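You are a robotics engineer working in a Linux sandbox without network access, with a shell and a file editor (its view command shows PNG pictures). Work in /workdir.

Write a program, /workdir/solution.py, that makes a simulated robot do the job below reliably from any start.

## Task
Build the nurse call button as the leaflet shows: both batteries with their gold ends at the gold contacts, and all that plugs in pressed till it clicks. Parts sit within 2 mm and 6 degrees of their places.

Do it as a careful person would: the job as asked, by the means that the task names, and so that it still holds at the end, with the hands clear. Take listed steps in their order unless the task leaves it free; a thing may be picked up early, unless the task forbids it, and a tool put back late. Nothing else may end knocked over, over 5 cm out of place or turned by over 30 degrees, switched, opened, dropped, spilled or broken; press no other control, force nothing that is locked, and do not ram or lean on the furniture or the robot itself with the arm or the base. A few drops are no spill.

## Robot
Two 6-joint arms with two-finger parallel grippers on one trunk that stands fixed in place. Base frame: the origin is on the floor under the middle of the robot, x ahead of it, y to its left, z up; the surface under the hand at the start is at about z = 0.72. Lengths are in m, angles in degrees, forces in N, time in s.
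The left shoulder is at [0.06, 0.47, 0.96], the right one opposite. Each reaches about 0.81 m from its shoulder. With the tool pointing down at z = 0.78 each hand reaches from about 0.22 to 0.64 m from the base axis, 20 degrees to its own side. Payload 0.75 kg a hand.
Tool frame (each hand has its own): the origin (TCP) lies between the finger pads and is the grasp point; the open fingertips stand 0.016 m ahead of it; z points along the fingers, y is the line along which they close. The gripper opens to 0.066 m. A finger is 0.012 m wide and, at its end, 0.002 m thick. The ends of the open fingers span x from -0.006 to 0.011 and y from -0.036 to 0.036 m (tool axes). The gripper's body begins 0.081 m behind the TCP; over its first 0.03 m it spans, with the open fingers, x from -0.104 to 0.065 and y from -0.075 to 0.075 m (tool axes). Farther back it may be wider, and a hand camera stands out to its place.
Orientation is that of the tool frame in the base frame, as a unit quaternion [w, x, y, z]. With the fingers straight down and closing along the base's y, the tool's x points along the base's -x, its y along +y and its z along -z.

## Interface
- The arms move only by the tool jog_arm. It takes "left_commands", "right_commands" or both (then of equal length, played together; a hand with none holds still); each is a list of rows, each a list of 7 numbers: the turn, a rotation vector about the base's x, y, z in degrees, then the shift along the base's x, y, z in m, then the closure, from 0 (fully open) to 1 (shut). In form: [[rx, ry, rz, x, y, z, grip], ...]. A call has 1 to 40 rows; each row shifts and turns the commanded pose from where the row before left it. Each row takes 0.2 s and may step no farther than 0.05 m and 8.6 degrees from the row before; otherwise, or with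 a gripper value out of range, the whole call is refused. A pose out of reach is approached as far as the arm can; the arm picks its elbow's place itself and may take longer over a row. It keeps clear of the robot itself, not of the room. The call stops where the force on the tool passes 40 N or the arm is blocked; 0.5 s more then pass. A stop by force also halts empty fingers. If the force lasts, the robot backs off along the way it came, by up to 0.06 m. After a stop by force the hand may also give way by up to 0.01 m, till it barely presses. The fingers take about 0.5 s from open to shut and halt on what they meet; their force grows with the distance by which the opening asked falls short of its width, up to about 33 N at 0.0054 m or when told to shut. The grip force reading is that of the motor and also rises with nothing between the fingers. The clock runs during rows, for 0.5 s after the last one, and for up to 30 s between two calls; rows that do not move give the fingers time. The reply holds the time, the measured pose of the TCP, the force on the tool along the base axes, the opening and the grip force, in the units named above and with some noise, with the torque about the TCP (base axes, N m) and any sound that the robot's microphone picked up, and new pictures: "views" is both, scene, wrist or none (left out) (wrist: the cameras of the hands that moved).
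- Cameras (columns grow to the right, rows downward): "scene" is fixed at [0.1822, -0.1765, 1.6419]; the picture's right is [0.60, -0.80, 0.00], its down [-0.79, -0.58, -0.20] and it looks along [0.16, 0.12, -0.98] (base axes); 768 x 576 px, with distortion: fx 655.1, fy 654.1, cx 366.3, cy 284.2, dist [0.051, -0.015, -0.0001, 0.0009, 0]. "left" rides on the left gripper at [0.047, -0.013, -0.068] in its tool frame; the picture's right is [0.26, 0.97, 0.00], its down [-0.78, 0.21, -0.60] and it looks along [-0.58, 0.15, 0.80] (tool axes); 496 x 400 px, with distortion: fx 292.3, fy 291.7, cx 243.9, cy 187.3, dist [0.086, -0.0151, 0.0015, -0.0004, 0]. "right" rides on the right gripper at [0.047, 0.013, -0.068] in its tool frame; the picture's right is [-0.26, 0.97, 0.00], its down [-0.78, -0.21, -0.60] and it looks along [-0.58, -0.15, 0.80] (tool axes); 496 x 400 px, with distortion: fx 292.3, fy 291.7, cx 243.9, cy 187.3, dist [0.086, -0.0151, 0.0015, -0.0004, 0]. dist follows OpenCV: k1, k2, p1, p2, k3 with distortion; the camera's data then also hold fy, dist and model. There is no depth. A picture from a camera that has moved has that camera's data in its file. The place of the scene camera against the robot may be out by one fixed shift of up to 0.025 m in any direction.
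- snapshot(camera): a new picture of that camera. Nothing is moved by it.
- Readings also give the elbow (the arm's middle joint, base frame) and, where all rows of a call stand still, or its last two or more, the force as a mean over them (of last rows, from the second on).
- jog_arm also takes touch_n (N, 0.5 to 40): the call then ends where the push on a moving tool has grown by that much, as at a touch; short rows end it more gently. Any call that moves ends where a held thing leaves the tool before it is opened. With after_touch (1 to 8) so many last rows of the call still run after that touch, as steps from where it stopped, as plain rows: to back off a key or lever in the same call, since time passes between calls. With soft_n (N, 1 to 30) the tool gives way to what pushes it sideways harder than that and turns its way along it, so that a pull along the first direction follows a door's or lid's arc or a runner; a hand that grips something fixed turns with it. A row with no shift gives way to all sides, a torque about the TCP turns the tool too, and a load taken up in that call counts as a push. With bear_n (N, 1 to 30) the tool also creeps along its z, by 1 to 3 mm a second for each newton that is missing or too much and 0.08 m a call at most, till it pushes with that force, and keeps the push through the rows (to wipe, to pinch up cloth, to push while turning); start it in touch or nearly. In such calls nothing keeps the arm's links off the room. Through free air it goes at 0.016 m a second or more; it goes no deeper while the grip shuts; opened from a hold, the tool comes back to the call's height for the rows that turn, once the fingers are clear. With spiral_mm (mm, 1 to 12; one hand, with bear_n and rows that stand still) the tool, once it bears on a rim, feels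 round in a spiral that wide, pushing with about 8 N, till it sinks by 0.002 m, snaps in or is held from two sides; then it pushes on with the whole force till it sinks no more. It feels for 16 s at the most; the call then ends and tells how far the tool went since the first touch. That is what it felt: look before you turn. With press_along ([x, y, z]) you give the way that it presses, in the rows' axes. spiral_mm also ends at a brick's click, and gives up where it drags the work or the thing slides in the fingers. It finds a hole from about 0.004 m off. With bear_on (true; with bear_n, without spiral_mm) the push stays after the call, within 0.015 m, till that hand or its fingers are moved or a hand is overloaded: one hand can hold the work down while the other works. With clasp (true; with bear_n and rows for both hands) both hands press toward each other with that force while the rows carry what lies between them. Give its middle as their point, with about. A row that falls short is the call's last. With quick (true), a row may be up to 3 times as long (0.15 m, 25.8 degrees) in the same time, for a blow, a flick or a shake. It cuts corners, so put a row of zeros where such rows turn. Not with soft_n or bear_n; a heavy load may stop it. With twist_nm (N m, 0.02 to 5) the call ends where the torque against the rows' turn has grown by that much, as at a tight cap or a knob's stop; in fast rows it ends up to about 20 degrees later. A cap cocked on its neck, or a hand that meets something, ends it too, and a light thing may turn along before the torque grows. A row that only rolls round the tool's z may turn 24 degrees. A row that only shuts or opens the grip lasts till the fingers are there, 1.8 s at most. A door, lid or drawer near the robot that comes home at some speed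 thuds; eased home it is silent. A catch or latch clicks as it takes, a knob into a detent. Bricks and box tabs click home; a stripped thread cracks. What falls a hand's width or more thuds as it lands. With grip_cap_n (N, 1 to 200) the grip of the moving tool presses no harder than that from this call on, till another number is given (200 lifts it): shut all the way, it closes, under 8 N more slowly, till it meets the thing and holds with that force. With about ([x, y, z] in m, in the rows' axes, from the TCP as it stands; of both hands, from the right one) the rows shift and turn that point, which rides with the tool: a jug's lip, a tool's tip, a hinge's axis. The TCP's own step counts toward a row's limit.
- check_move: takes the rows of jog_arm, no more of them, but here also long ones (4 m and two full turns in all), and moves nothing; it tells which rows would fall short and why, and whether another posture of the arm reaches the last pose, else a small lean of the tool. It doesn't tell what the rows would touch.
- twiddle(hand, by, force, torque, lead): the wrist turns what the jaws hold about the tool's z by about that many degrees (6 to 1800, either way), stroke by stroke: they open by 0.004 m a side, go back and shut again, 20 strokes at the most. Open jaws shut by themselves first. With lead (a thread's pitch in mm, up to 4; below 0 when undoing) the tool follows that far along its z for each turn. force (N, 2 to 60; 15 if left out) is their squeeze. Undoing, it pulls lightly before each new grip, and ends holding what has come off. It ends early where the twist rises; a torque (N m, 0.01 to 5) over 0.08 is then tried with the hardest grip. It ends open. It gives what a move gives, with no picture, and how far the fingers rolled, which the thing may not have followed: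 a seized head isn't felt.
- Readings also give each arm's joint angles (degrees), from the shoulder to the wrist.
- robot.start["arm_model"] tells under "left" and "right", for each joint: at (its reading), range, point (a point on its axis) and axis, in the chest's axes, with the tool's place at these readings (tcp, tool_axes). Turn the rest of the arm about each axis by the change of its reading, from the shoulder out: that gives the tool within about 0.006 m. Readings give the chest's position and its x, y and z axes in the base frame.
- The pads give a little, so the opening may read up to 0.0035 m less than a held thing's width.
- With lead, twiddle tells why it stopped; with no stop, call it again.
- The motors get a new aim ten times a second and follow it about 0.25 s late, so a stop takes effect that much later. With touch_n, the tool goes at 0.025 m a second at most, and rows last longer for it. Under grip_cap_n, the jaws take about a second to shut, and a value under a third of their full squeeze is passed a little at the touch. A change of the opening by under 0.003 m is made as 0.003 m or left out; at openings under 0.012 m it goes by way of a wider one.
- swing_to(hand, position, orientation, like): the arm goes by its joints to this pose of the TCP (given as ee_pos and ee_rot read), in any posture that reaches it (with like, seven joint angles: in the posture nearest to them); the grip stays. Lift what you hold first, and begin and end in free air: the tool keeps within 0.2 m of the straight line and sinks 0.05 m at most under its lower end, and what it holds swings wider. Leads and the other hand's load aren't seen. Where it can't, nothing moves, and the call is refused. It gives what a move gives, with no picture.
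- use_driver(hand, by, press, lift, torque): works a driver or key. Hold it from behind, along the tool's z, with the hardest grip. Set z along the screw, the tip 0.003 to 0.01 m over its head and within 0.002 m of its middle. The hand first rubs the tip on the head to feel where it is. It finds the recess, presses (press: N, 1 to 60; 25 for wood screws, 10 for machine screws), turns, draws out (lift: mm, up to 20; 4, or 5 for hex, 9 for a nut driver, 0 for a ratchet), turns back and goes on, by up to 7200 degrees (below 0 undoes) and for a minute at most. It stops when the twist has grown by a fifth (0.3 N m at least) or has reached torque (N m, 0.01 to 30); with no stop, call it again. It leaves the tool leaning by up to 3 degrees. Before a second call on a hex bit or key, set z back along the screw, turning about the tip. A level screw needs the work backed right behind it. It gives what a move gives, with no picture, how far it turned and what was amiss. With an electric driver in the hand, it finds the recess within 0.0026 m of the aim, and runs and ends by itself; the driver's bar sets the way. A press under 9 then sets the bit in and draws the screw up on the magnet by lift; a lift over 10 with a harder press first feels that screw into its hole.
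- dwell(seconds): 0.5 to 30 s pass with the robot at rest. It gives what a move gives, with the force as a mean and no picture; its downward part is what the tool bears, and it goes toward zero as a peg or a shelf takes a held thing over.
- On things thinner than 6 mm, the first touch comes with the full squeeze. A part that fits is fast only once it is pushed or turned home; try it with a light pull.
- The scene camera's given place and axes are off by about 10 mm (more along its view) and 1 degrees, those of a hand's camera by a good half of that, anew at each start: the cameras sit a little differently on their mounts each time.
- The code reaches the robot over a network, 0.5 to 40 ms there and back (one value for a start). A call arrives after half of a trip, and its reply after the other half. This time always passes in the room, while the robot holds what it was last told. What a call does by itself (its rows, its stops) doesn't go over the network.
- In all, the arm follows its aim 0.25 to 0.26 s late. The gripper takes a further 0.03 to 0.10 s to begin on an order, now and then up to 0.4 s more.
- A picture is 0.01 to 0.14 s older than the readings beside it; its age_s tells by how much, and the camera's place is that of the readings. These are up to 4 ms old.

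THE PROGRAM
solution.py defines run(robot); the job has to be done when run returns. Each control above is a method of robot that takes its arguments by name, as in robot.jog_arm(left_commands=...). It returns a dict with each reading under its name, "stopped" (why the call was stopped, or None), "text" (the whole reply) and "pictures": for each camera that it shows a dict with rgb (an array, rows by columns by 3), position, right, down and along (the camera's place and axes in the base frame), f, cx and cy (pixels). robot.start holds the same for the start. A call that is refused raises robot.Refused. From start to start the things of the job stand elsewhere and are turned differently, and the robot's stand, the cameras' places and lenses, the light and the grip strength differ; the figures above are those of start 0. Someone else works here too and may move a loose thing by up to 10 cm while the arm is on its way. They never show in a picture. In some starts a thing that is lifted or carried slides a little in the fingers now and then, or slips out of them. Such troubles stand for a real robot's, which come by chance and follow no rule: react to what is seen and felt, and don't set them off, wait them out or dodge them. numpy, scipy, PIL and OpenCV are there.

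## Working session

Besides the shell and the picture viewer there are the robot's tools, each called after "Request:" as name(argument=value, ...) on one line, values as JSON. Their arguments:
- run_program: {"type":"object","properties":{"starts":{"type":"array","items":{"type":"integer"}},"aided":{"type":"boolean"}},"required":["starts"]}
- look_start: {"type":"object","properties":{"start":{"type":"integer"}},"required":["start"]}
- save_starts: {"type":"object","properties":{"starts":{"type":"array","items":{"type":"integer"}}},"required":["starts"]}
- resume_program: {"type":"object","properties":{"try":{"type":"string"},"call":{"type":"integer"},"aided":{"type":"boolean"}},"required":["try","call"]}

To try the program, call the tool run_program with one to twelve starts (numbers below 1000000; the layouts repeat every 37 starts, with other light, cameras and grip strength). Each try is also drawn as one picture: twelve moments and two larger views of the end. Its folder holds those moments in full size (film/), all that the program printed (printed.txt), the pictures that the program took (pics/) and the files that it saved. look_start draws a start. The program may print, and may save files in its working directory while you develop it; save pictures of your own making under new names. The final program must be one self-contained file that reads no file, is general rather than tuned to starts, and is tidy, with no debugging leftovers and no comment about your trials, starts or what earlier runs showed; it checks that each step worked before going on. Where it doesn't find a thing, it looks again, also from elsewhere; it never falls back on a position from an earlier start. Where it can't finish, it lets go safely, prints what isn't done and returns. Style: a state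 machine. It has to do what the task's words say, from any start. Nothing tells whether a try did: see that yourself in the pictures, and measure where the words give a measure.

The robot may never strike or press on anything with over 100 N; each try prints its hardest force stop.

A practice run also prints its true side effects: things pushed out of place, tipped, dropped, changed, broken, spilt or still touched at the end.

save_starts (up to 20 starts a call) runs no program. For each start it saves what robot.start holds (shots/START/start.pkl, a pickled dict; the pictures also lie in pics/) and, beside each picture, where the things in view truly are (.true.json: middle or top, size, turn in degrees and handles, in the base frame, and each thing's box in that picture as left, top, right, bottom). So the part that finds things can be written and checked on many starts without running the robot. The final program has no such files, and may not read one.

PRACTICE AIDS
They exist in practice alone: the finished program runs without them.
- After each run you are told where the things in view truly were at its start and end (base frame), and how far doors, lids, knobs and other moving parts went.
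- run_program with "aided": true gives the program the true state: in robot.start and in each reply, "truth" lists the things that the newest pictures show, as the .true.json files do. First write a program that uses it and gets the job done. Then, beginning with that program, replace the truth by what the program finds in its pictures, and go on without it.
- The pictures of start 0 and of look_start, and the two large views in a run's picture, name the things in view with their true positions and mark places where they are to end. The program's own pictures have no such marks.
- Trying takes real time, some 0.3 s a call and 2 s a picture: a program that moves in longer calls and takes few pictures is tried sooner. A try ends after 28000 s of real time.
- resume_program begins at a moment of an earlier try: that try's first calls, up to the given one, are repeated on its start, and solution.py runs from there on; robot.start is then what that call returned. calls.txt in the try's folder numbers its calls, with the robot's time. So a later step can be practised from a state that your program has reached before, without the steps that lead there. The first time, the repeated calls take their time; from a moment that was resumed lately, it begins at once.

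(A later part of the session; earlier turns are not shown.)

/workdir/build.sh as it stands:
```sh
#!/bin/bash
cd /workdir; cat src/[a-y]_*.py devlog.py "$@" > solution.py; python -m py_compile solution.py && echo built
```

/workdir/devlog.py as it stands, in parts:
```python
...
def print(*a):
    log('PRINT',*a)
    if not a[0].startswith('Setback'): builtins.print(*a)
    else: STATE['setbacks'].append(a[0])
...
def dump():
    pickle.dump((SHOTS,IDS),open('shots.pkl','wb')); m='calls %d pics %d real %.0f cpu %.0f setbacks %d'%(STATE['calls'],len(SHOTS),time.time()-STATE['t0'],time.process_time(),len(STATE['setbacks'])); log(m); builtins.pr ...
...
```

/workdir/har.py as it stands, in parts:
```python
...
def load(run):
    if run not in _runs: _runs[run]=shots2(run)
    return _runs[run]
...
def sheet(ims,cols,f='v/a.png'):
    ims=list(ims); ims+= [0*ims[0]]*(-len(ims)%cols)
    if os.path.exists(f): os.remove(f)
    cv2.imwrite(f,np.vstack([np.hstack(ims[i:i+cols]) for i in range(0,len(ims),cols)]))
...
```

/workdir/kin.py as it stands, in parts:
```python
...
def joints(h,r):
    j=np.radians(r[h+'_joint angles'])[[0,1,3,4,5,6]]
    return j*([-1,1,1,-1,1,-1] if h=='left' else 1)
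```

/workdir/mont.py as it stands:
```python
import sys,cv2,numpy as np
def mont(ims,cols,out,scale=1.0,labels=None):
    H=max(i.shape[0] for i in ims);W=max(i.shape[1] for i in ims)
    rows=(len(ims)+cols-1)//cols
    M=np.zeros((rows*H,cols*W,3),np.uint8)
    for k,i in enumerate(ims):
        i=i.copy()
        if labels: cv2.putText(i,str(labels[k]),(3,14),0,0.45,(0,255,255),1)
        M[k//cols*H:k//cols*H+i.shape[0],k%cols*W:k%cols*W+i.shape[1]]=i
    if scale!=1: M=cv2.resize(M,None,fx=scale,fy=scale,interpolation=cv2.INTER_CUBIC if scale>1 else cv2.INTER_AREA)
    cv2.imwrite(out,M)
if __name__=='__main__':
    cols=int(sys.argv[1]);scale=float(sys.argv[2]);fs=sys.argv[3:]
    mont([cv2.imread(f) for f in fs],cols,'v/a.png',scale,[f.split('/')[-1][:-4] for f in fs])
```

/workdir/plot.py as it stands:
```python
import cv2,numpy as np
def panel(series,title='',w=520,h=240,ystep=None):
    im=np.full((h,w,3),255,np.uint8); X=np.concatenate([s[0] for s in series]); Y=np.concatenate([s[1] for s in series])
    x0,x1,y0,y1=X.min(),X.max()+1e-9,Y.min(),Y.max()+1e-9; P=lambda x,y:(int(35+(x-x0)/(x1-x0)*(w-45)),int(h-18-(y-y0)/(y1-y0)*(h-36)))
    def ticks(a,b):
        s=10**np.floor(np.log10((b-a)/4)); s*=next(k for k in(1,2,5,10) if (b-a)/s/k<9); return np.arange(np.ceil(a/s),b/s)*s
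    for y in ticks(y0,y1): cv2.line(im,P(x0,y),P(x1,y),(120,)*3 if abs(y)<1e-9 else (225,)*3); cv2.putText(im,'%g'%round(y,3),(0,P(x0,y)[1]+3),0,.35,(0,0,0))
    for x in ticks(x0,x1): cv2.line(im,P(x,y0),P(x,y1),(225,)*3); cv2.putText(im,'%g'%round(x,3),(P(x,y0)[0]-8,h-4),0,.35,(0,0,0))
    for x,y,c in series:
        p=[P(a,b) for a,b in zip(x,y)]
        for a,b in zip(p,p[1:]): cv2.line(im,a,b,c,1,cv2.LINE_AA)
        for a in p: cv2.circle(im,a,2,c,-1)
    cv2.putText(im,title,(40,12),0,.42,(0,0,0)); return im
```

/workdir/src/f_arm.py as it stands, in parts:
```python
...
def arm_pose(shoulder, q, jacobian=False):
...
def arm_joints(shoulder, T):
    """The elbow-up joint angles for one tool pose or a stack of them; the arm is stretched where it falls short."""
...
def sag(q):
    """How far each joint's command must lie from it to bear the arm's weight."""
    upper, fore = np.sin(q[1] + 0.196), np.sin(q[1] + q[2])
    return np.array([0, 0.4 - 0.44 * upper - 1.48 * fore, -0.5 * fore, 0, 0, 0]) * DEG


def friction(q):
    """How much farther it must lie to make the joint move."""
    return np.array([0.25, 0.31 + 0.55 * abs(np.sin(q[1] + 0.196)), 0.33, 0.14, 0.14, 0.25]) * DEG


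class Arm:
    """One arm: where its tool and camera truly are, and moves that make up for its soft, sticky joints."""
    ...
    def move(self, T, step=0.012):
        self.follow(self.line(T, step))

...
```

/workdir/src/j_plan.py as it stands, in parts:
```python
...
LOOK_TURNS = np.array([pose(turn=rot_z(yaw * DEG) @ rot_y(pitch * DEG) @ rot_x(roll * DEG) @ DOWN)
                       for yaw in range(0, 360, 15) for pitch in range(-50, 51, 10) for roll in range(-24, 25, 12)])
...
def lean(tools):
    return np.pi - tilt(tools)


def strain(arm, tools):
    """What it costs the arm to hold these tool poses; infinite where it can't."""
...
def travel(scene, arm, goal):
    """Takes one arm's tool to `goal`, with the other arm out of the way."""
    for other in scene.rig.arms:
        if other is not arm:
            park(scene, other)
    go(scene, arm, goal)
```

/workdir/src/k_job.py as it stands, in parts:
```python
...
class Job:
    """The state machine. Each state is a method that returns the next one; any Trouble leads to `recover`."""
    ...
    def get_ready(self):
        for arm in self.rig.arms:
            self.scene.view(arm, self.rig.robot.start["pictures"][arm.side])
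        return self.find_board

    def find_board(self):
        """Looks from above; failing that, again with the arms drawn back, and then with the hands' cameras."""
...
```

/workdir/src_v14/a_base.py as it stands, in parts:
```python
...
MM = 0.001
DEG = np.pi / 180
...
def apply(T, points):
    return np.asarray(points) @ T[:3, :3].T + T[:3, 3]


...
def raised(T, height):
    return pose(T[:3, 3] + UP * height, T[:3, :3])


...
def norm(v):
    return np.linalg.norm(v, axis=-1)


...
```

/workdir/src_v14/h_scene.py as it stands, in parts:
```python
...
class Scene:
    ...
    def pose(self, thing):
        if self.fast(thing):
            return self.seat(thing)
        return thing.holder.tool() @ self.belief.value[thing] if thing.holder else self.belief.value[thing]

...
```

View /workdir/v/a.png

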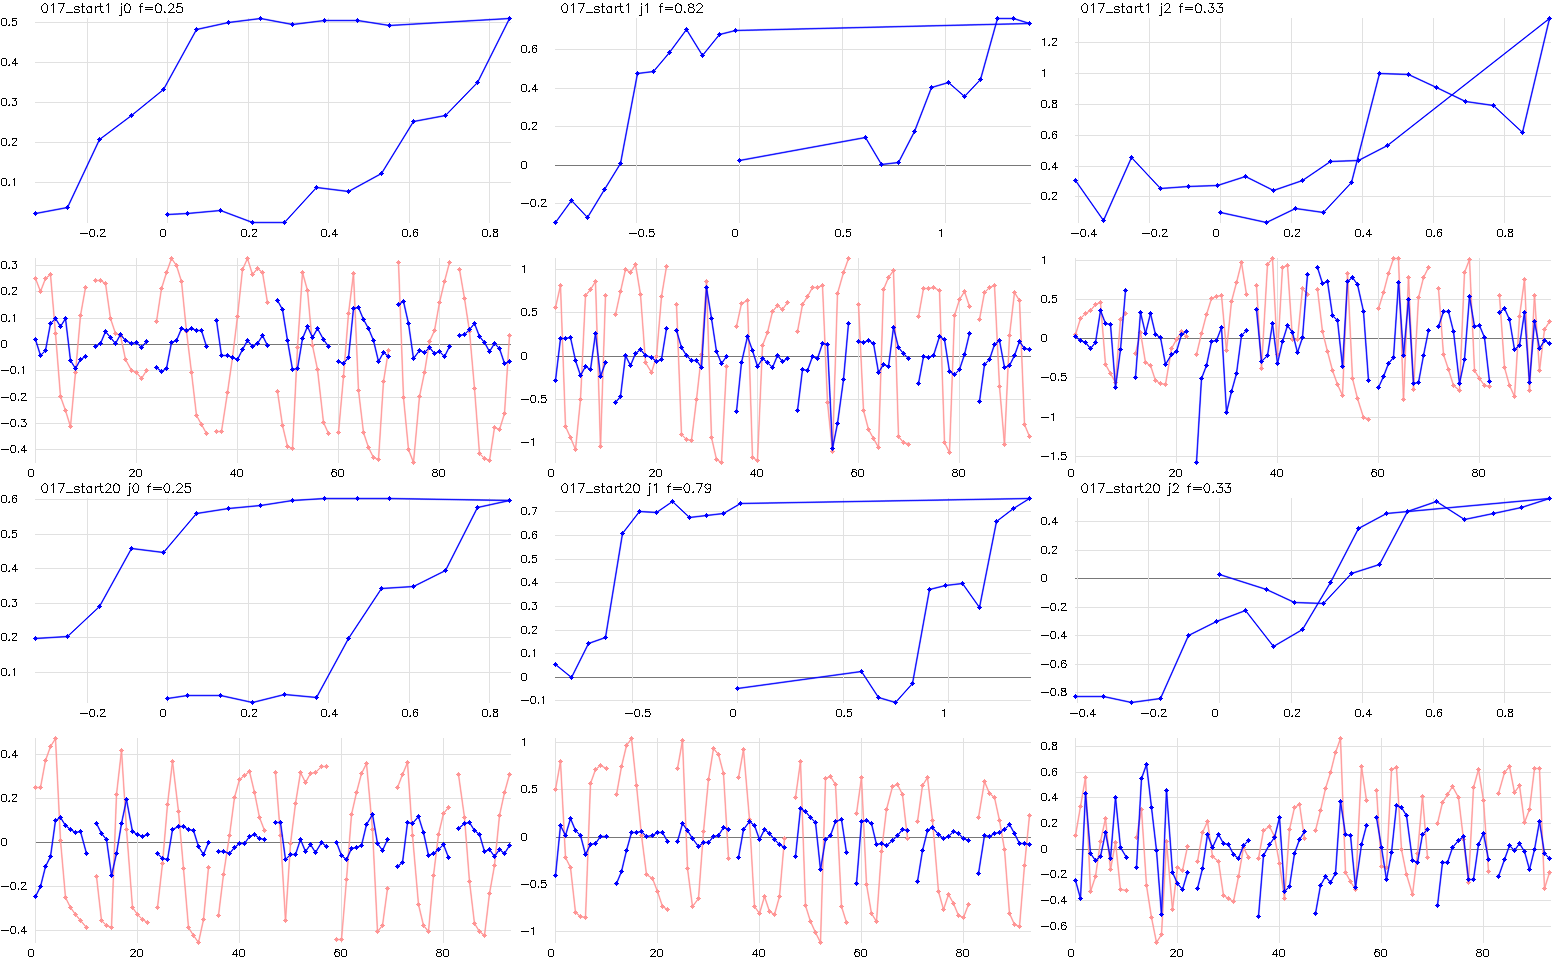

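```bash
cd /workdir && python - <<'E'
from dev import *
for s in ('017_start1','017_start20'):
    R=pickle.load(open(f'runs/{s}/rec.pkl','rb'))
    D=np.array([np.delete(x['raw'],2)-x['q']/DEG for x in R if x['tag'][0]!='go']); print('raw-q',D.mean(0),D.std(0), R[20]['raw'])
    for j in (1,2):
        X=[x for x in R if x['tag']==('ramp',j)]; r0=np.delete(X[0]['raw'],2)
        print('cmd',np.array([x['cmd'][j]-X[0]['cmd'][j] for x in X])/DEG); 
        for k in (1,2,4): print(' raw',k,np.array([np.delete(x['raw'],2)[k]-r0[k] for x in X]))
        P=np.array([arm_pose(0,x['q'])[:3,3] for x in X]); print(' z',((P[:,2]-P[0,2])/MM).round(1)); print(' r',((norm(P[:,:2])-norm(P[0,:2]))/MM).round(1))
E
```

```text
raw-q [-0.   -0.    0.03 -0.    0.02 -0.05] [0.04 0.06 0.11 0.06 0.1  0.06] [37.7 56.3  0.  45.5  1.4 68.1 -7.7]
cmd [ 0.    0.61  0.69  0.77  0.85  0.93  1.01  1.09  1.17  1.25  1.33  1.41 -0.01 -0.09 -0.17 -0.25 -0.33 -0.41 -0.49 -0.57 -0.65 -0.73 -0.81 -0.89]
 raw 1 [ 0.   0.   0.   0.   0.1  0.3  0.3  0.4  0.4  0.6  0.7  0.7  0.7  0.6  0.6  0.6  0.6  0.6  0.6  0.  -0.2 -0.3 -0.3 -0.3]
 raw 2 [ 0.   0.1  0.1  0.1  0.1 -0.1 -0.1 -0.1  0.   0.1  0.1  0.1  0.3  0.3  0.4  0.3  0.2 -0.3 -0.3  0.2  0.5  0.6  0.5  0.2]
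 raw 4 [ 0.   0.3  0.1  0.1  0.3  0.3  0.3  0.  -0.3  0.1  0.  -0.4 -0.3 -0.3 -0.3  0.   0.3  0.6  0.7 -0.3 -0.4 -0.4  0.1  0.3]
 z [ 0.  -0.5 -0.6 -0.8 -1.9 -2.7 -2.8 -3.1 -4.1 -7.3 -7.7 -7.6 -8.8 -8.5 -8.3 -8.4 -7.5 -4.7 -4.3 -0.7 -0.3  0.1  0.1  2.3]
 r [ 0.  -1.2 -0.6 -0.6 -1.4 -1.4 -1.3 -0.4  0.  -2.1 -2.2 -0.7 -2.2 -2.2 -2.1 -2.9 -3.4 -2.4 -2.3  0.6 -0.2 -0.2 -1.8 -0.9]
cmd [ 0.    0.13  0.21  0.29  0.37  0.45  0.53  0.61  0.69  0.77  0.85  0.93  0.47  0.39  0.31  0.23  0.15  0.07 -0.01 -0.09 -0.17 -0.25 -0.33 -0.41]
 raw 1 [ 0.   0.   0.   0.   0.   0.   0.   0.   0.  -0.1 -0.1 -0.1 -0.1 -0.1  0.   0.   0.   0.   0.   0.   0.   0.  -0.1 -0.1]
 raw 2 [0.  0.1 0.1 0.2 0.4 0.9 0.9 0.8 0.8 0.8 0.8 1.4 0.6 0.6 0.4 0.4 0.4 0.3 0.3 0.3 0.3 0.2 0.4 0.4]
 raw 4 [ 0.  -0.4 -0.3 -0.4 -0.4 -0.5 -0.4  0.   0.  -0.3 -0.4 -0.9  0.2  0.2  0.3  0.3  0.3  0.   0.   0.   0.2  0.2 -0.7 -0.5]
 z [ 0.  -0.5 -0.5 -1.  -2.1 -5.  -4.8 -4.2 -4.1 -3.7 -3.7 -7.2 -3.1 -2.9 -2.3 -2.2 -2.  -1.6 -1.4 -1.3 -1.2 -1.1 -1.3 -1.4]
 r [ 0.   0.6  0.4  0.1 -0.6 -2.7 -2.7 -3.8 -3.7 -2.5 -2.2 -3.6 -3.3 -3.2 -2.8 -2.6 -2.6 -1.6 -1.4 -1.4 -1.9 -1.8  1.   0.5]
raw-q [ 0.02  0.06 -0.1   0.    0.09 -0.03] [0.04 0.06 0.1  0.05 0.1  0.06] [41.  50.6  0.  56.3  0.  73.4 -3.8]
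cmd [ 0.    0.59  0.67  0.75  0.83  0.91  0.99  1.07  1.15  1.23  1.31  1.39  0.01 -0.07 -0.15 -0.23 -0.31 -0.39 -0.47 -0.55 -0.63 -0.71 -0.79 -0.87]
 raw 1 [0.  0.  0.  0.  0.  0.3 0.3 0.4 0.4 0.6 0.7 0.7 0.7 0.7 0.7 0.7 0.6 0.6 0.6 0.6 0.2 0.1 0.1 0. ]
 raw 2 [ 0.   0.   0.   0.   0.  -0.1 -0.2 -0.2 -0.2 -0.1 -0.1 -0.2 -0.3 -0.3 -0.3 -0.3 -0.3 -0.3 -0.4 -0.4 -0.2 -0.2 -0.1 -0.1]
 raw 4 [ 0.  -0.1 -0.2 -0.2 -0.3  0.   0.  -0.2 -0.4  0.2  0.2  0.2 -0.2 -0.3 -0.3 -0.2  0.   0.3  0.4  0.4 -0.3 -0.3 -0.3 -0.2]
 z [ 0.   0.  -0.1 -0.1 -0.2 -2.8 -2.8 -2.8 -3.  -5.6 -6.4 -6.5 -5.7 -5.5 -5.4 -5.2 -5.  -4.7 -4.  -3.6 -1.2 -0.2 -0.   0.5]
 r [ 0.   0.3  0.7  0.6  0.9 -0.1 -0.   0.9  1.3 -1.4 -1.6 -1.4  0.5  0.8  0.8  0.4 -0.2 -1.  -0.8 -0.7  1.6  1.8  1.8  1.7]
cmd [ 0.    0.13  0.21  0.29  0.37  0.45  0.53  0.61  0.69  0.77  0.85  0.93  0.47  0.39  0.31  0.23  0.15  0.07 -0.01 -0.09 -0.17 -0.25 -0.33 -0.41]
 raw 1 [ 0.   0.   0.   0.   0.   0.   0.   0.   0.  -0.1 -0.1 -0.1 -0.1 -0.1 -0.1 -0.1 -0.1 -0.1 -0.1 -0.1 -0.1 -0.1 -0.1 -0.1]
 raw 2 [ 0.   0.   0.   0.   0.   0.1  0.4  0.4  0.5  0.5  0.6  0.6  0.5  0.2 -0.2 -0.4 -0.4 -0.4 -0.4 -0.4 -0.9 -0.9 -0.9 -1. ]
 raw 4 [ 0.  -0.2  0.2  0.2  0.  -0.2 -0.3 -0.3 -0.3 -0.3 -0.3 -0.3  0.4  0.5  0.9  0.8  0.7  0.7  0.7  0.5  0.8  0.5  0.6  0.6]
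 z [ 0.   0.1  0.1  0.2  0.  -0.6 -1.8 -1.8 -2.4 -2.4 -2.5 -2.5 -1.9 -0.3  1.6  2.4  2.4  2.5  2.6  2.7  5.1  5.1  5.1  5.1]
 r [ 0.   0.7 -0.5 -0.5 -0.  -0.1 -1.1 -1.2 -1.8 -1.9 -1.9 -2.1 -3.6 -3.  -2.1 -1.  -0.5 -0.5 -0.4  0.2  1.7  2.6  2.5  2.5]
```

```bash
cd /workdir && cat > probe3.py <<'E'

def run(robot):
    job=Job(robot); job.get_ready(); job.find_board(); sc=job.scene; REC=[]; rng=np.random.default_rng(1)
    _send=Arm.send; tag=[None]
    def send(self,commands,openings=None):
        _send(self,commands,openings)
        REC.append(dict(tag=tag[0],side=self.side,cmd=arm_joints(self.shoulder,self.command),q=self.joints.copy(),raw=np.array(STATE['reply'][self.side+'_joint angles'])))
    Arm.send=send
    arm=job.rig.arms[1]; U=sc.pose(sc.mat)
    tools=LOOK_TURNS.copy(); tools[:,:3,3]=apply(U,(-0.03,0,0.09))
    T=tools[np.argmin(strain(arm,tools)+(lean(tools)/(17*DEG))**2)]
    tag[0]=('go',0); arm.opening=0.02; travel(sc,arm,raised(T,0.02)); arm.move(T); c=arm_joints(arm.shoulder,arm.command); e=np.eye(6)[5]*DEG
    for amp in (0.8,2.5):
        for j in range(3):
            tag[0]=('ramp',j,amp); base=c.copy(); base[:3]=(arm.joints+sag(arm.joints))[:3]; arm.send([base]*2); f=friction(base)[j]/DEG
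            for d in list(np.arange(f-.2,f+.61,.08))+list(np.arange(.8-f,-f-.1,-.08)):
                q=base.copy(); q[j]+=d*DEG; arm.send([q+amp*e,q-amp*e,q+amp*e,q-amp*e,q])
    pickle.dump(REC,open('rec.pkl','wb'))
E
./build.sh probe3.py; cat > t16.py <<'E'
from har import *
from plot import panel
ims=[]
for s in sys.argv[1:]:
    R=pickle.load(open(f'runs/{s}/rec.pkl','rb'))
    for tag in dict.fromkeys(x['tag'] for x in R if x['tag'][0]=='ramp'):
        X=[x for x in R if x['tag']==tag]; j=tag[1]; c=np.array([x['cmd'] for x in X])[:,j]/DEG; q=np.array([(x['q']/DEG*.4+np.delete(x['raw'],2)*.6) for x in X]); q-=q[0]
        ims.append(panel([(c-c[0],q[:,k],col) for k,col in ((0,(0,0,0)),(1,(255,0,0)),(2,(0,160,0)),(4,(0,0,255)))],f'{s} {tag} black waist, blue shoulder, green elbow, red wrist'))
sheet(ims,3)
E
```

```text
built
```

Request:
run_program(starts=[1], aided=true)

```text
start 1: the program ran to its end; ended at 236 s after 152 calls; force stops 0; side effects: none; picture: runs/018_start1/film.png
truly, at the start (base frame, m): circuit board middle [0.545, 0.05, 0.741], turned -90.0 degrees; signal lamp middle [0.454, 0.066, 0.736], turned -160.0 degrees; round buzzer middle [0.449, -0.115, 0.735], turned -100.0 degrees; push switch middle [0.418, 0.032, 0.736], turned 164.0 degrees; radio module middle [0.318, -0.11, 0.731], turned 90.0 degrees; battery cell middle [0.491, -0.331, 0.736], turned 62.0 degrees; battery cell middle [0.341, -0.381, 0.736], turned -133.0 degrees; call unit cover middle [0.39, -0.135, 0.742], turned -90.0 degrees; round call key middle [0.418, -0.295, 0.737], turned 139.0 degrees; lamp lens middle [0.332, -0.181, 0.737], turned 65.0 degrees; purple work board middle [0.46, -0.135, 0.728], turned -90.0 degrees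; call unit back middle [0.51, -0.135, 0.739], turned -90.0 degrees
truly, at the end (base frame, m): circuit board middle [0.545, 0.05, 0.741], turned -90.0 degrees; signal lamp middle [0.454, 0.066, 0.736], turned -160.0 degrees; round buzzer middle [0.449, -0.115, 0.735], turned -100.0 degrees; push switch middle [0.418, 0.032, 0.736], turned 164.0 degrees; radio module middle [0.318, -0.11, 0.731], turned 90.0 degrees; battery cell middle [0.491, -0.331, 0.736], turned 62.0 degrees; battery cell middle [0.341, -0.381, 0.736], turned -133.0 degrees; call unit cover middle [0.39, -0.135, 0.742], turned -90.0 degrees; round call key middle [0.418, -0.295, 0.737], turned 139.0 degrees; lamp lens middle [0.332, -0.181, 0.737], turned 65.0 degrees; call unit back middle [0.51, -0.135, 0.739], turned -90.0 degrees; purple work board middle [0.46, -0.135, 0.728], turned -90.0 degrees; call button leaflet middle [0.695, -0.135, 0.853], turned -90.0 degrees
```

```bash
cd /workdir && python t16.py 018_start1 017_start1
```

```text
(no output)
```

View /workdir/v/a.png

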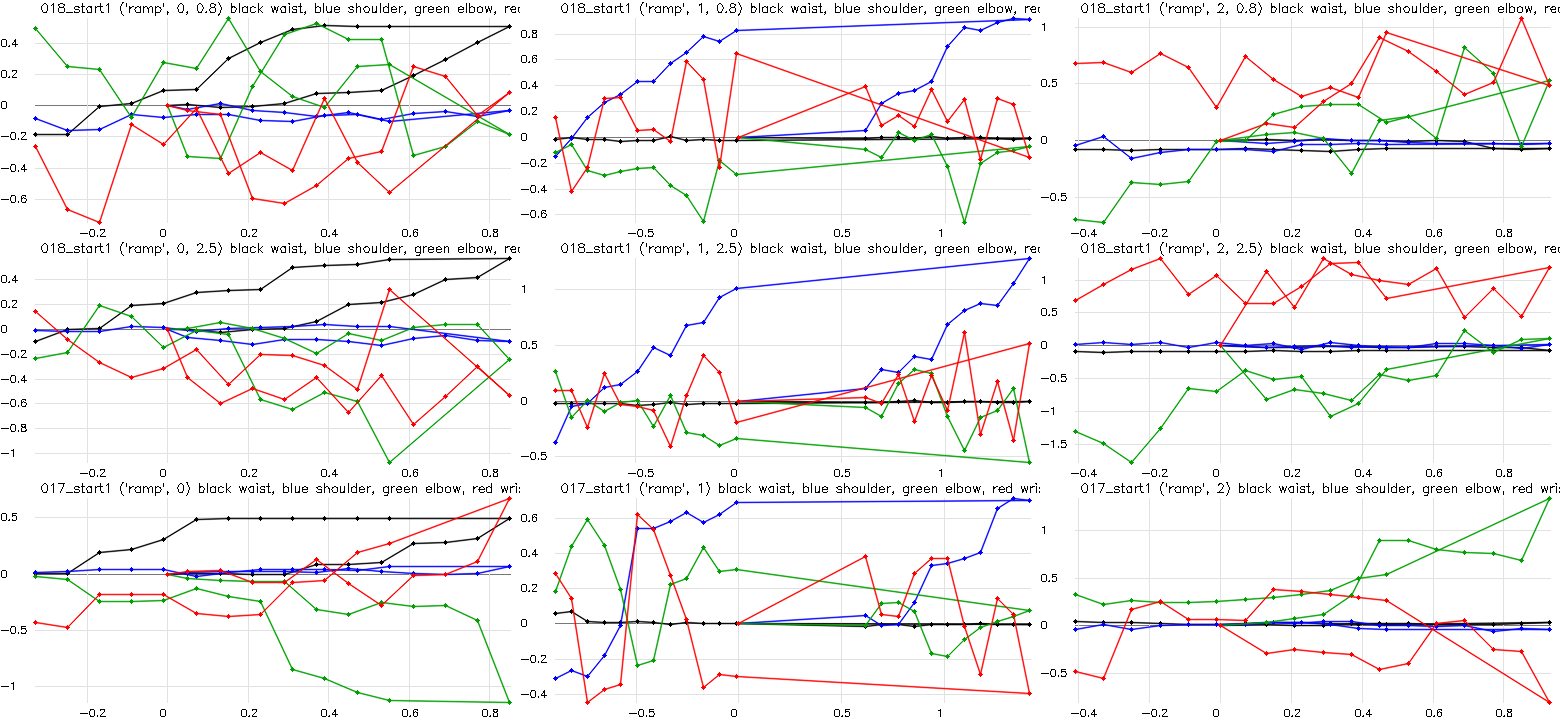

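```bash
cd /workdir && python - <<'E'
from dev import *
sh=None
for s,n in (('017_start1',1),('017_start20',20),('018_start1',1)):
    st=pickle.load(open(f'shots/{n}/start.pkl','rb')); sh=st["chest position"] + st["arm_model"]['right']["point"][1] @ np.array(st["chest axes"])
    R=[x for x in pickle.load(open(f'runs/{s}/rec.pkl','rb')) if x['tag'][0]=='ramp']
    res=np.array([x['q']-x['cmd'] for x in R])/DEG
    print(s,'std of q-cmd',res.std(0))
    for res_ in (1e-3,5e-4,2e-3):
        P=[]
        for x in R:
            T=arm_pose(sh,x['cmd']); T[:3,3]=np.round(T[:3,3]/res_)*res_; P.append((arm_joints(sh,T)-x['cmd'])/DEG)
        P=np.array(P); print('  round',res_,[round(np.corrcoef(P[:,k],res[:,k])[0,1],2) for k in range(6)])
    print('  corr',np.corrcoef(res.T).round(1)[[2,3,4]]); print('  autocorr',[round(np.corrcoef(res[1:,k],res[:-1,k])[0,1],2) for k in range(6)])
E
ls *.py | tr '\n' ' '; ls notes* 2>/dev/null
```

```text
017_start1 std of q-cmd [0.17 0.4  0.38 0.06 0.34 0.06]
  round 0.001 [np.float64(-0.05), np.float64(-0.07), np.float64(0.11), np.float64(-0.15), np.float64(0.06), np.float64(0.05)]
  round 0.0005 [np.float64(0.07), np.float64(0.12), np.float64(-0.18), np.float64(-0.02), np.float64(-0.26), np.float64(0.02)]
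  round 0.002 [np.float64(-0.1), np.float64(-0.06), np.float64(-0.17), np.float64(0.07), np.float64(-0.0), np.float64(0.02)]
  corr [[ 0.2  0.2  1.  -0.4 -0.7  0.2]
 [-0.4 -0.2 -0.4  1.   0.4 -0.5]
 [-0.3 -0.1 -0.7  0.4  1.  -0.1]]
  autocorr [np.float64(0.93), np.float64(0.86), np.float64(0.81), np.float64(0.46), np.float64(0.6), np.float64(0.34)]
017_start20 std of q-cmd [0.18 0.47 0.19 0.05 0.31 0.07]
  round 0.001 [np.float64(0.06), np.float64(0.09), np.float64(0.05), np.float64(-0.05), np.float64(-0.09), np.float64(0.07)]
  round 0.0005 [np.float64(-0.11), np.float64(0.09), np.float64(0.02), np.float64(0.24), np.float64(-0.09), np.float64(0.2)]
  round 0.002 [np.float64(-0.05), np.float64(0.1), np.float64(0.12), np.float64(0.05), np.float64(0.13), np.float64(-0.03)]
  corr [[ 0.1 -0.4  1.   0.3 -0.7 -0.2]
 [ 0.  -0.3  0.3  1.   0.  -0.5]
 [-0.1  0.1 -0.7  0.   1.   0.1]]
  autocorr [np.float64(0.89), np.float64(0.89), np.float64(0.63), np.float64(0.6), np.float64(0.69), np.float64(0.71)]
018_start1 std of q-cmd [0.13 0.38 0.29 0.11 0.29 0.24]
  round 0.001 [np.float64(-0.0), np.float64(0.05), np.float64(-0.02), np.float64(-0.02), np.float64(-0.12), np.float64(-0.06)]
  round 0.0005 [np.float64(0.04), np.float64(-0.09), np.float64(0.05), np.float64(-0.04), np.float64(0.1), np.float64(-0.01)]
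  round 0.002 [np.float64(-0.01), np.float64(-0.08), np.float64(-0.12), np.float64(0.12), np.float64(0.05), np.float64(-0.02)]
  corr [[ 0.1 -0.3  1.   0.2 -0.6  0. ]
 [ 0.1 -0.1  0.2  1.  -0.  -0.4]
 [-0.   0.1 -0.6 -0.   1.   0.1]]
  autocorr [np.float64(0.9), np.float64(0.86), np.float64(0.39), np.float64(0.15), np.float64(-0.03), np.float64(0.45)]
an1.py an2.py an3.py cal1.py cal2.py cal3.py cal4.py cal5.py crop.py dev.py devlog.py dims.py e1.py ed.py exp1.py exp2.py exp3.py har.py kin.py lib0.py lib1.py mont.py plot.py probe1.py probe2.py probe3.py rect.py replay.py sm.py solution.py t.py t10.py t10b.py t11.py t12.py t13.py t14.py t15.py t16.py t2.py t3.py t4.py t5.py t6.py t7.py t8.py t9.py tl.py truth.py 
```

```bash
cd /workdir && ls && wc src/*.py && cat build.sh && ls runs | tail -30
```

```text
__pycache__
an1.py
an2.py
an3.py
build.sh
cal1.pkl
cal1.py
cal2.py
cal3.pkl
cal3.py
cal4.pkl
cal4.py
cal5.py
col.pkl
crop.py
dev.py
devlog.py
dims.py
e1.py
ed.py
exp1.py
exp2.py
exp3.py
har.py
kin.py
lib0.py
lib1.py
mont.py
parts.pkl
pics
plot.py
probe1.py
probe2.py
probe3.py
rect.py
replay.py
runs
shots
sm.py
solution.py
src
src_v14
start0
t.py
t10.pkl
t10.py
t10b.pkl
t10b.py
t11.py
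t12.py
t13.py
t14.py
t15.py
t16.py
t2.py
t3.py
t4.py
t5.py
t6.py
t7.py
t8.py
t9.py
tl.py
truth.py
v
   75   199  1534 src/a_base.py
  174  1173  8624 src/b_shapes.py
   88   770  4985 src/c_models.py
  204  1610 12478 src/d_view.py
   62   330  2687 src/e_belief.py
  235  1481 11929 src/f_arm.py
   73   635  4477 src/g_parts.py
  143   800  7042 src/h_scene.py
  235  1665 13079 src/i_find.py
  226  1471 11060 src/j_plan.py
  409  2160 19266 src/k_job.py
 1924 12294 97161 total
#!/bin/bash
cd /workdir; cat src/[a-y]_*.py devlog.py "$@" > solution.py; python -m py_compile solution.py && echo built
014_start0
014_start10
014_start4
015_start1
015_start11
015_start15
015_start20
015_start25
015_start26
015_start29
015_start30
015_start32
015_start33
015_start6
015_start7
016_start1
016_start11
016_start15
016_start20
016_start25
016_start26
016_start29
016_start30
016_start32
016_start33
016_start6
016_start7
017_start1
017_start20
018_start1
```

```bash
cd /workdir && cat src/a_*.py src/f_*.py
```

```text
import functools
import itertools

import cv2
import numpy as np
from scipy.spatial.transform import Rotation

MM = 0.001
DEG = np.pi / 180
UP = np.array([0.0, 0.0, 1.0])


# ---------------------------------------------------------------- poses (4 x 4 matrices)

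def pose(place=(0, 0, 0), turn=None):
    T = np.eye(4)
    T[:3, 3] = place
    if turn is not None:
        T[:3, :3] = turn
    return T


def rotation(vector):
    return cv2.Rodrigues(np.asarray(vector, float))[0]


def rot_x(angle):
    return rotation((angle, 0, 0))


def rot_y(angle):
    return rotation((0, angle, 0))


def rot_z(angle):
    return rotation((0, 0, angle))


def rotvec(R):
    return Rotation.from_matrix(R[:3, :3]).as_rotvec()


def inv(T):
    return pose(-T[:3, :3].T @ T[:3, 3], T[:3, :3].T)


def apply(T, points):
    return np.asarray(points) @ T[:3, :3].T + T[:3, 3]


def nudge(T, step):
    """T shifted by step[:3] and turned about its own origin by step[3:], in the outer frame's axes."""
    return pose(T[:3, 3] + step[:3], rotation(step[3:]) @ T[:3, :3])


def raised(T, height):
    return pose(T[:3, 3] + UP * height, T[:3, :3])


def gap(A, B):
    """The step that nudges B onto A."""
    return np.r_[A[:3, 3] - B[:3, 3], rotvec(A[:3, :3] @ B[:3, :3].T)]


def norm(v):
    return np.linalg.norm(v, axis=-1)


def unit(v):
    return v / np.maximum(np.linalg.norm(v, axis=-1, keepdims=True), 1e-12)


def tilt(T):
    """The angle between a pose's z and the vertical."""
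    return np.arccos(np.clip(T[..., 2, 2], -1, 1))


# ---------------------------------------------------------------- the arms

UPPER_ARM, FOREARM, HAND = np.array([0.05955, 0, 0.3]), 0.3, 0.1998
DOWN = np.diag([-1.0, 1.0, -1.0])
JOINT_LOW, JOINT_HIGH = np.array([[-150, -60, 24, -125, 16, -168], [150, 67, 165, 125, 120, 168]]) * DEG
JOINT_SPARE = np.array([5, 1.3, 3, 10, 2, 2]) * DEG
JOINT_ERROR = np.array([0.9, 0.5, 0.5, 2.3, 1.0, 3.2]) * DEG
JOINT_SLACK = np.array([0.06, 0.05, 0.05, 0.2, 0.2, 0.2]) * DEG
STIFFNESS = np.array([43, 265, 227, 10, 37, 10.0])
LEARNING = np.array([0.6, 0.6, 0.6, 0.25, 0.25, 0.25])


class Trouble(Exception):
    """A step that did not work out; the job decides how to go on."""


class Slip(Trouble):
    """The held part has left the fingers."""


def arm_pose(shoulder, q, jacobian=False):
    turns = [rot_z(q[0])]
    for rot, angle in zip((rot_y, rot_y, rot_z, rot_y, rot_z), q[1:]):
        turns.append(turns[-1] @ rot(angle))
    elbow = shoulder + turns[1] @ UPPER_ARM
    wrist = elbow + turns[2][:, 2] * FOREARM
    T = pose(wrist + turns[5][:, 2] * HAND, turns[5])
    if not jacobian:
        return T
    axes = np.array([turn[:, k] for turn, k in zip(turns, (2, 1, 1, 2, 1, 2))])
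    return np.c_[np.cross(axes, T[:3, 3] - np.array([shoulder, shoulder, elbow, wrist, wrist, wrist])), axes].T


def arm_joints(shoulder, T):
    """The elbow-up joint angles for one tool pose or a stack of them; the arm is stretched where it falls short."""
    R = T[..., :3, :3]
    x, y, z = np.moveaxis(T[..., :3, 3] - R[..., 2] * HAND - shoulder, -1, 0)
    upper, crank = norm(UPPER_ARM), np.arctan2(UPPER_ARM[0], UPPER_ARM[2])
    bend = np.arccos(np.clip((x * x + y * y + z * z - upper ** 2 - FOREARM ** 2) / (2 * upper * FOREARM), -1, 1))
    waist = np.arctan2(y, x)
    lift = np.arctan2(np.hypot(x, y), z) - np.arctan2(FOREARM * np.sin(bend), upper + FOREARM * np.cos(bend))
    c, s, cp, sp = np.cos(waist), np.sin(waist), np.cos(lift + bend), np.sin(lift + bend)
    M = np.stack([np.stack(row, -1) for row in ((c * cp, s * cp, -sp), (-s, c, 0 * c), (c * sp, s * sp, cp))], -2) @ R
    return np.stack([waist, lift - crank, bend + crank, np.arctan2(M[..., 1, 2], M[..., 0, 2]),
                     np.arccos(np.clip(M[..., 2, 2], -1, 1)), np.arctan2(M[..., 2, 1], -M[..., 2, 0])], -1)


def sag(q):
    """How far each joint's command must lie from it to bear the arm's weight."""
    upper, fore = np.sin(q[1] + 0.196), np.sin(q[1] + q[2])
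    return np.array([0, 0.4 - 0.44 * upper - 1.48 * fore, -0.5 * fore, 0, 0, 0]) * DEG


def friction(q):
    """How much farther it must lie to make the joint move."""
    return np.array([0.25, 0.31 + 0.55 * abs(np.sin(q[1] + 0.196)), 0.33, 0.14, 0.14, 0.25]) * DEG


class Arm:
    """One arm: where its tool and camera truly are, and moves that make up for its soft, sticky joints."""

    def __init__(self, rig, side):
        self.rig, self.side, self.belief = rig, side, rig.belief
        start = rig.robot.start
        self.shoulder = start["chest position"] + start["arm_model"][side]["point"][1] @ np.array(start["chest axes"])
        self.keys = [(side, name) for name in ("stand", "errors", "slack", "mount")]
        self.stand, self.errors, self.slack, self.mount = self.keys
        self.belief.define(self.stand, lambda: pose(self.shoulder), [], spread((2.5, 2, 1.5), (0.2, 0.25, 0.1)))
        self.belief.define(self.errors, lambda: np.zeros(6), [], np.diag(JOINT_ERROR ** 2))
        self.belief.define(self.slack, lambda: np.zeros(6), [], np.diag(JOINT_SLACK ** 2))
        self.joints = None
        self.read(start)
        mount = inv(self.reading) @ View(start["pictures"][side]).read
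        self.belief.define(self.mount, lambda: mount, [], spread((4.5, 4.5, 6), 0.5))
        self.command, self.anchored = self.reading, False
        self.opening, self.held = WIDEST, None
        self.drag, self.lead = np.zeros(6), np.zeros((2, 6))
        self.berth, self.calibrations = 4 * MM, 0
        self.purple = np.array([4.36, 0.01, 0.49], np.float32)

    def read(self, reply):
        w, x, y, z = reply[self.side + "_ee_rot"]
        self.reading = pose(reply[self.side + "_ee_pos"], Rotation.from_quat((x, y, z, w)).as_matrix())
        joints = arm_joints(self.shoulder, self.reading)
        if self.joints is not None:
            self.belief.fade(self.slack, np.exp(-np.abs(joints - self.joints) / (12 * DEG)), JOINT_SLACK)
        self.joints, self.gap = joints, reply[self.side + "_finger_gap"]

    def error(self):
        return self.belief.value[self.errors] + self.belief.value[self.slack]

    def tool(self, joints=None):
        """Where the tool truly is, or would be at other joint readings."""
        return self.belief.value[self.stand] @ arm_pose(0, (self.joints if joints is None else joints) + self.error())

    def camera(self):
        return self.tool() @ self.belief.value[self.mount]

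    def solve(self, T):
        """The joint readings at which the tool truly has the pose T."""
        return arm_joints(0, inv(self.belief.value[self.stand]) @ T) - self.error()

    def reach(self, T):
        """The same, kept within the joints' ranges."""
        return np.clip(self.solve(T), JOINT_LOW - JOINT_SPARE, JOINT_HIGH + JOINT_SPARE)

    def anchor(self, T):
        """Swings to a pose in free air, which also tells exactly what the arm is commanded to do."""
        q = self.reach(T) + sag(self.reach(T))
        command = arm_pose(self.shoulder, q)
        x, y, z, w = Rotation.from_matrix(command[:3, :3]).as_quat()
        like = q / DEG * ((-1, 1, 1, -1, 1, -1) if self.side == "left" else 1)
        reply = self.rig.call("swing_to", hand=self.side, position=command[:3, 3].tolist(),
                              orientation=np.array([w, x, y, z]).tolist(), like=np.insert(like, 2, 0).tolist())
        self.command, self.anchored, self.drag = command, True, np.zeros(6)
        self.heed(reply)

    def heed(self, reply):
        """Raises what went wrong in a move; what the arm is commanded to do is then known only roughly."""
        short = "out of reach" in reply["text"]
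        if not short and not reply["stopped"]:
            return
        self.command = arm_pose(self.shoulder, self.joints + sag(self.joints))
        self.anchored, self.drag = False, np.zeros(6)
        if "robot's body" in reply["text"]:
            self.berth += 2 * MM
        if "left the tool" in (reply["stopped"] or ""):
            raise Slip(f"the part slipped out of the {self.side} hand")
        raise Trouble(f"the {self.side} arm " + ("fell short" if short else "was stopped"))

    def send(self, commands, openings=None):
        """Plays joint commands as rows, split where a step would be too long."""
        rows, q = [], arm_joints(self.shoulder, self.command)
        for k, target in enumerate(commands):
            self.opening = self.opening if openings is None else openings[k]
            closure = float(np.clip(1 - self.opening / WIDEST, 0, 1))
            for n in range(1, 99):
                poses = [self.command] + [arm_pose(self.shoulder, q + (target - q) * (i + 1) / n) for i in range(n)]
                steps = np.array([gap(b, a) for a, b in zip(poses, poses[1:])])
                if norm(steps[:, :3]).max() < 0.045 and norm(steps[:, 3:]).max() < 8.3 * DEG:
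                    break
            rows += [[*(step[3:] / DEG).tolist(), *step[:3].tolist(), closure] for step in steps]
            self.command, q = poses[-1], target
        for first in range(0, len(rows), 40):
            self.heed(self.rig.call("jog_arm", views="none", **{self.side + "_commands": rows[first:first + 40]}))

    def drive(self, q, push=0):
        """The command that brings the joints to q against weight and friction, and pushes down with `push` newtons."""
        lead = friction(q) + np.where(self.drag > 0, *self.lead)
        return q + sag(q) + lead * self.drag - arm_pose(self.shoulder, q, True)[2] * push / STIFFNESS

    def follow(self, path, rest=1):
        """Moves through a list of joint readings."""
        commands, last = [], self.joints
        for q in path:
            self.drag = np.clip(self.drag + (q - last) / (0.1 * DEG), -1, 1)
            commands.append(self.drive(q))
            last = q
        self.send(commands + commands[-1:] * rest)

    def line(self, T, step=0.012):
        """Joint readings along the straight way to the pose T."""
        here = self.tool()
        way = gap(T, here)
        n = int(max(norm(way[:3]) / step, norm(way[3:]) / (6 * DEG))) + 1
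        return [self.reach(nudge(here, way * (k + 1) / n)) for k in range(n)]

    def move(self, T, step=0.012):
        self.follow(self.line(T, step))

    def rise(self, height):
        self.move(raised(self.tool(), height), 0.006)

    def settle(self, T, tolerance, tries=8):
        """Corrects until the fingertips are where the pose T puts them, learning each joint's friction in either
        direction on the way; returns the miss that is left."""
        goal = self.reach(T)
        for attempt in range(tries + 1):
            miss = apply(T, FINGERTIP) - apply(self.tool(), FINGERTIP)
            near = norm(miss * (1, 1, 0.5)) < tolerance * (1 + attempt / 6)
            if attempt == tries or near and norm(gap(T, self.tool())[3:]) < 1.2 * DEG:
                return miss
            self.follow([goal])
            lesson = (goal - self.joints) * LEARNING * np.array([self.drag > 0.9, -1.0 * (self.drag < -0.9)])
            self.lead = np.clip(self.lead + np.clip(lesson, -0.25 * DEG, 0.25 * DEG), -0.5 * DEG, 0.7 * DEG)

    def press(self, T, forces, enough):
        """Goes down to the pose T and pushes on, harder step by step and keeping the wrist from bending, until
        `enough(heights)` for the fingertips' heights over T so far; then takes the force off. Returns the heights."""
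        bend, heights = np.zeros(6), []
        try:
            self.move(T, 0.003)
            for force in forces:
                heights.append(apply(self.tool() - T, FINGERTIP)[2])
                if enough(heights):
                    break
                off = self.tool()[:3, 3] - T[:3, 3]
                level = pose(T[:3, 3] + np.r_[np.clip(off[:2], -1.5 * MM, 1.5 * MM), off[2]], T[:3, :3])
                bend[3:] = np.clip(bend + 0.6 * (self.reach(level) - self.joints), -3 * DEG, 3 * DEG)[3:]
                self.drag = np.sign(self.reach(raised(level, -MM)) - self.reach(level)) * (1, 1, 1, 0, 0, 0)
                command = self.drive(self.reach(raised(level, -MM)), force) + bend
                command = np.clip(command, JOINT_LOW - 2 * JOINT_SPARE, JOINT_HIGH + 2 * JOINT_SPARE)
                self.send([(command + arm_joints(self.shoulder, self.command)) / 2] + [command] * 3)
        except Slip:
            raise
        except Trouble:
            pass
        self.drag = np.zeros(6)
        self.send([self.drive(self.joints, 2)] * 2)
        return heights

    def grip(self, opening, pace=0.0032):
        steps = np.linspace(self.opening, opening, max(int(abs(opening - self.opening) / pace), 1) + 1)[1:]
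        self.send([arm_joints(self.shoulder, self.command)] * (len(steps) + 1), [*steps, opening])


class Rig:
    """The robot: passes calls on, keeps both arms' readings and counts the clicks that it hears."""

    def __init__(self, robot):
        self.robot, self.belief, self.clicks = robot, Belief(), 0
        self.arms = [Arm(self, side) for side in ("left", "right")]

    def call(self, control, **arguments):
        try:
            reply = getattr(self.robot, control)(**arguments)
        except self.robot.Refused as refusal:
            raise Trouble(f"{control} was refused: {refusal}") from refusal
        for arm in self.arms:
            if arm.side + "_ee_pos" in reply:
                arm.read(reply)
        self.clicks += any(word in str(reply.get("heard")) for word in ("snap", "click"))
        return reply
```

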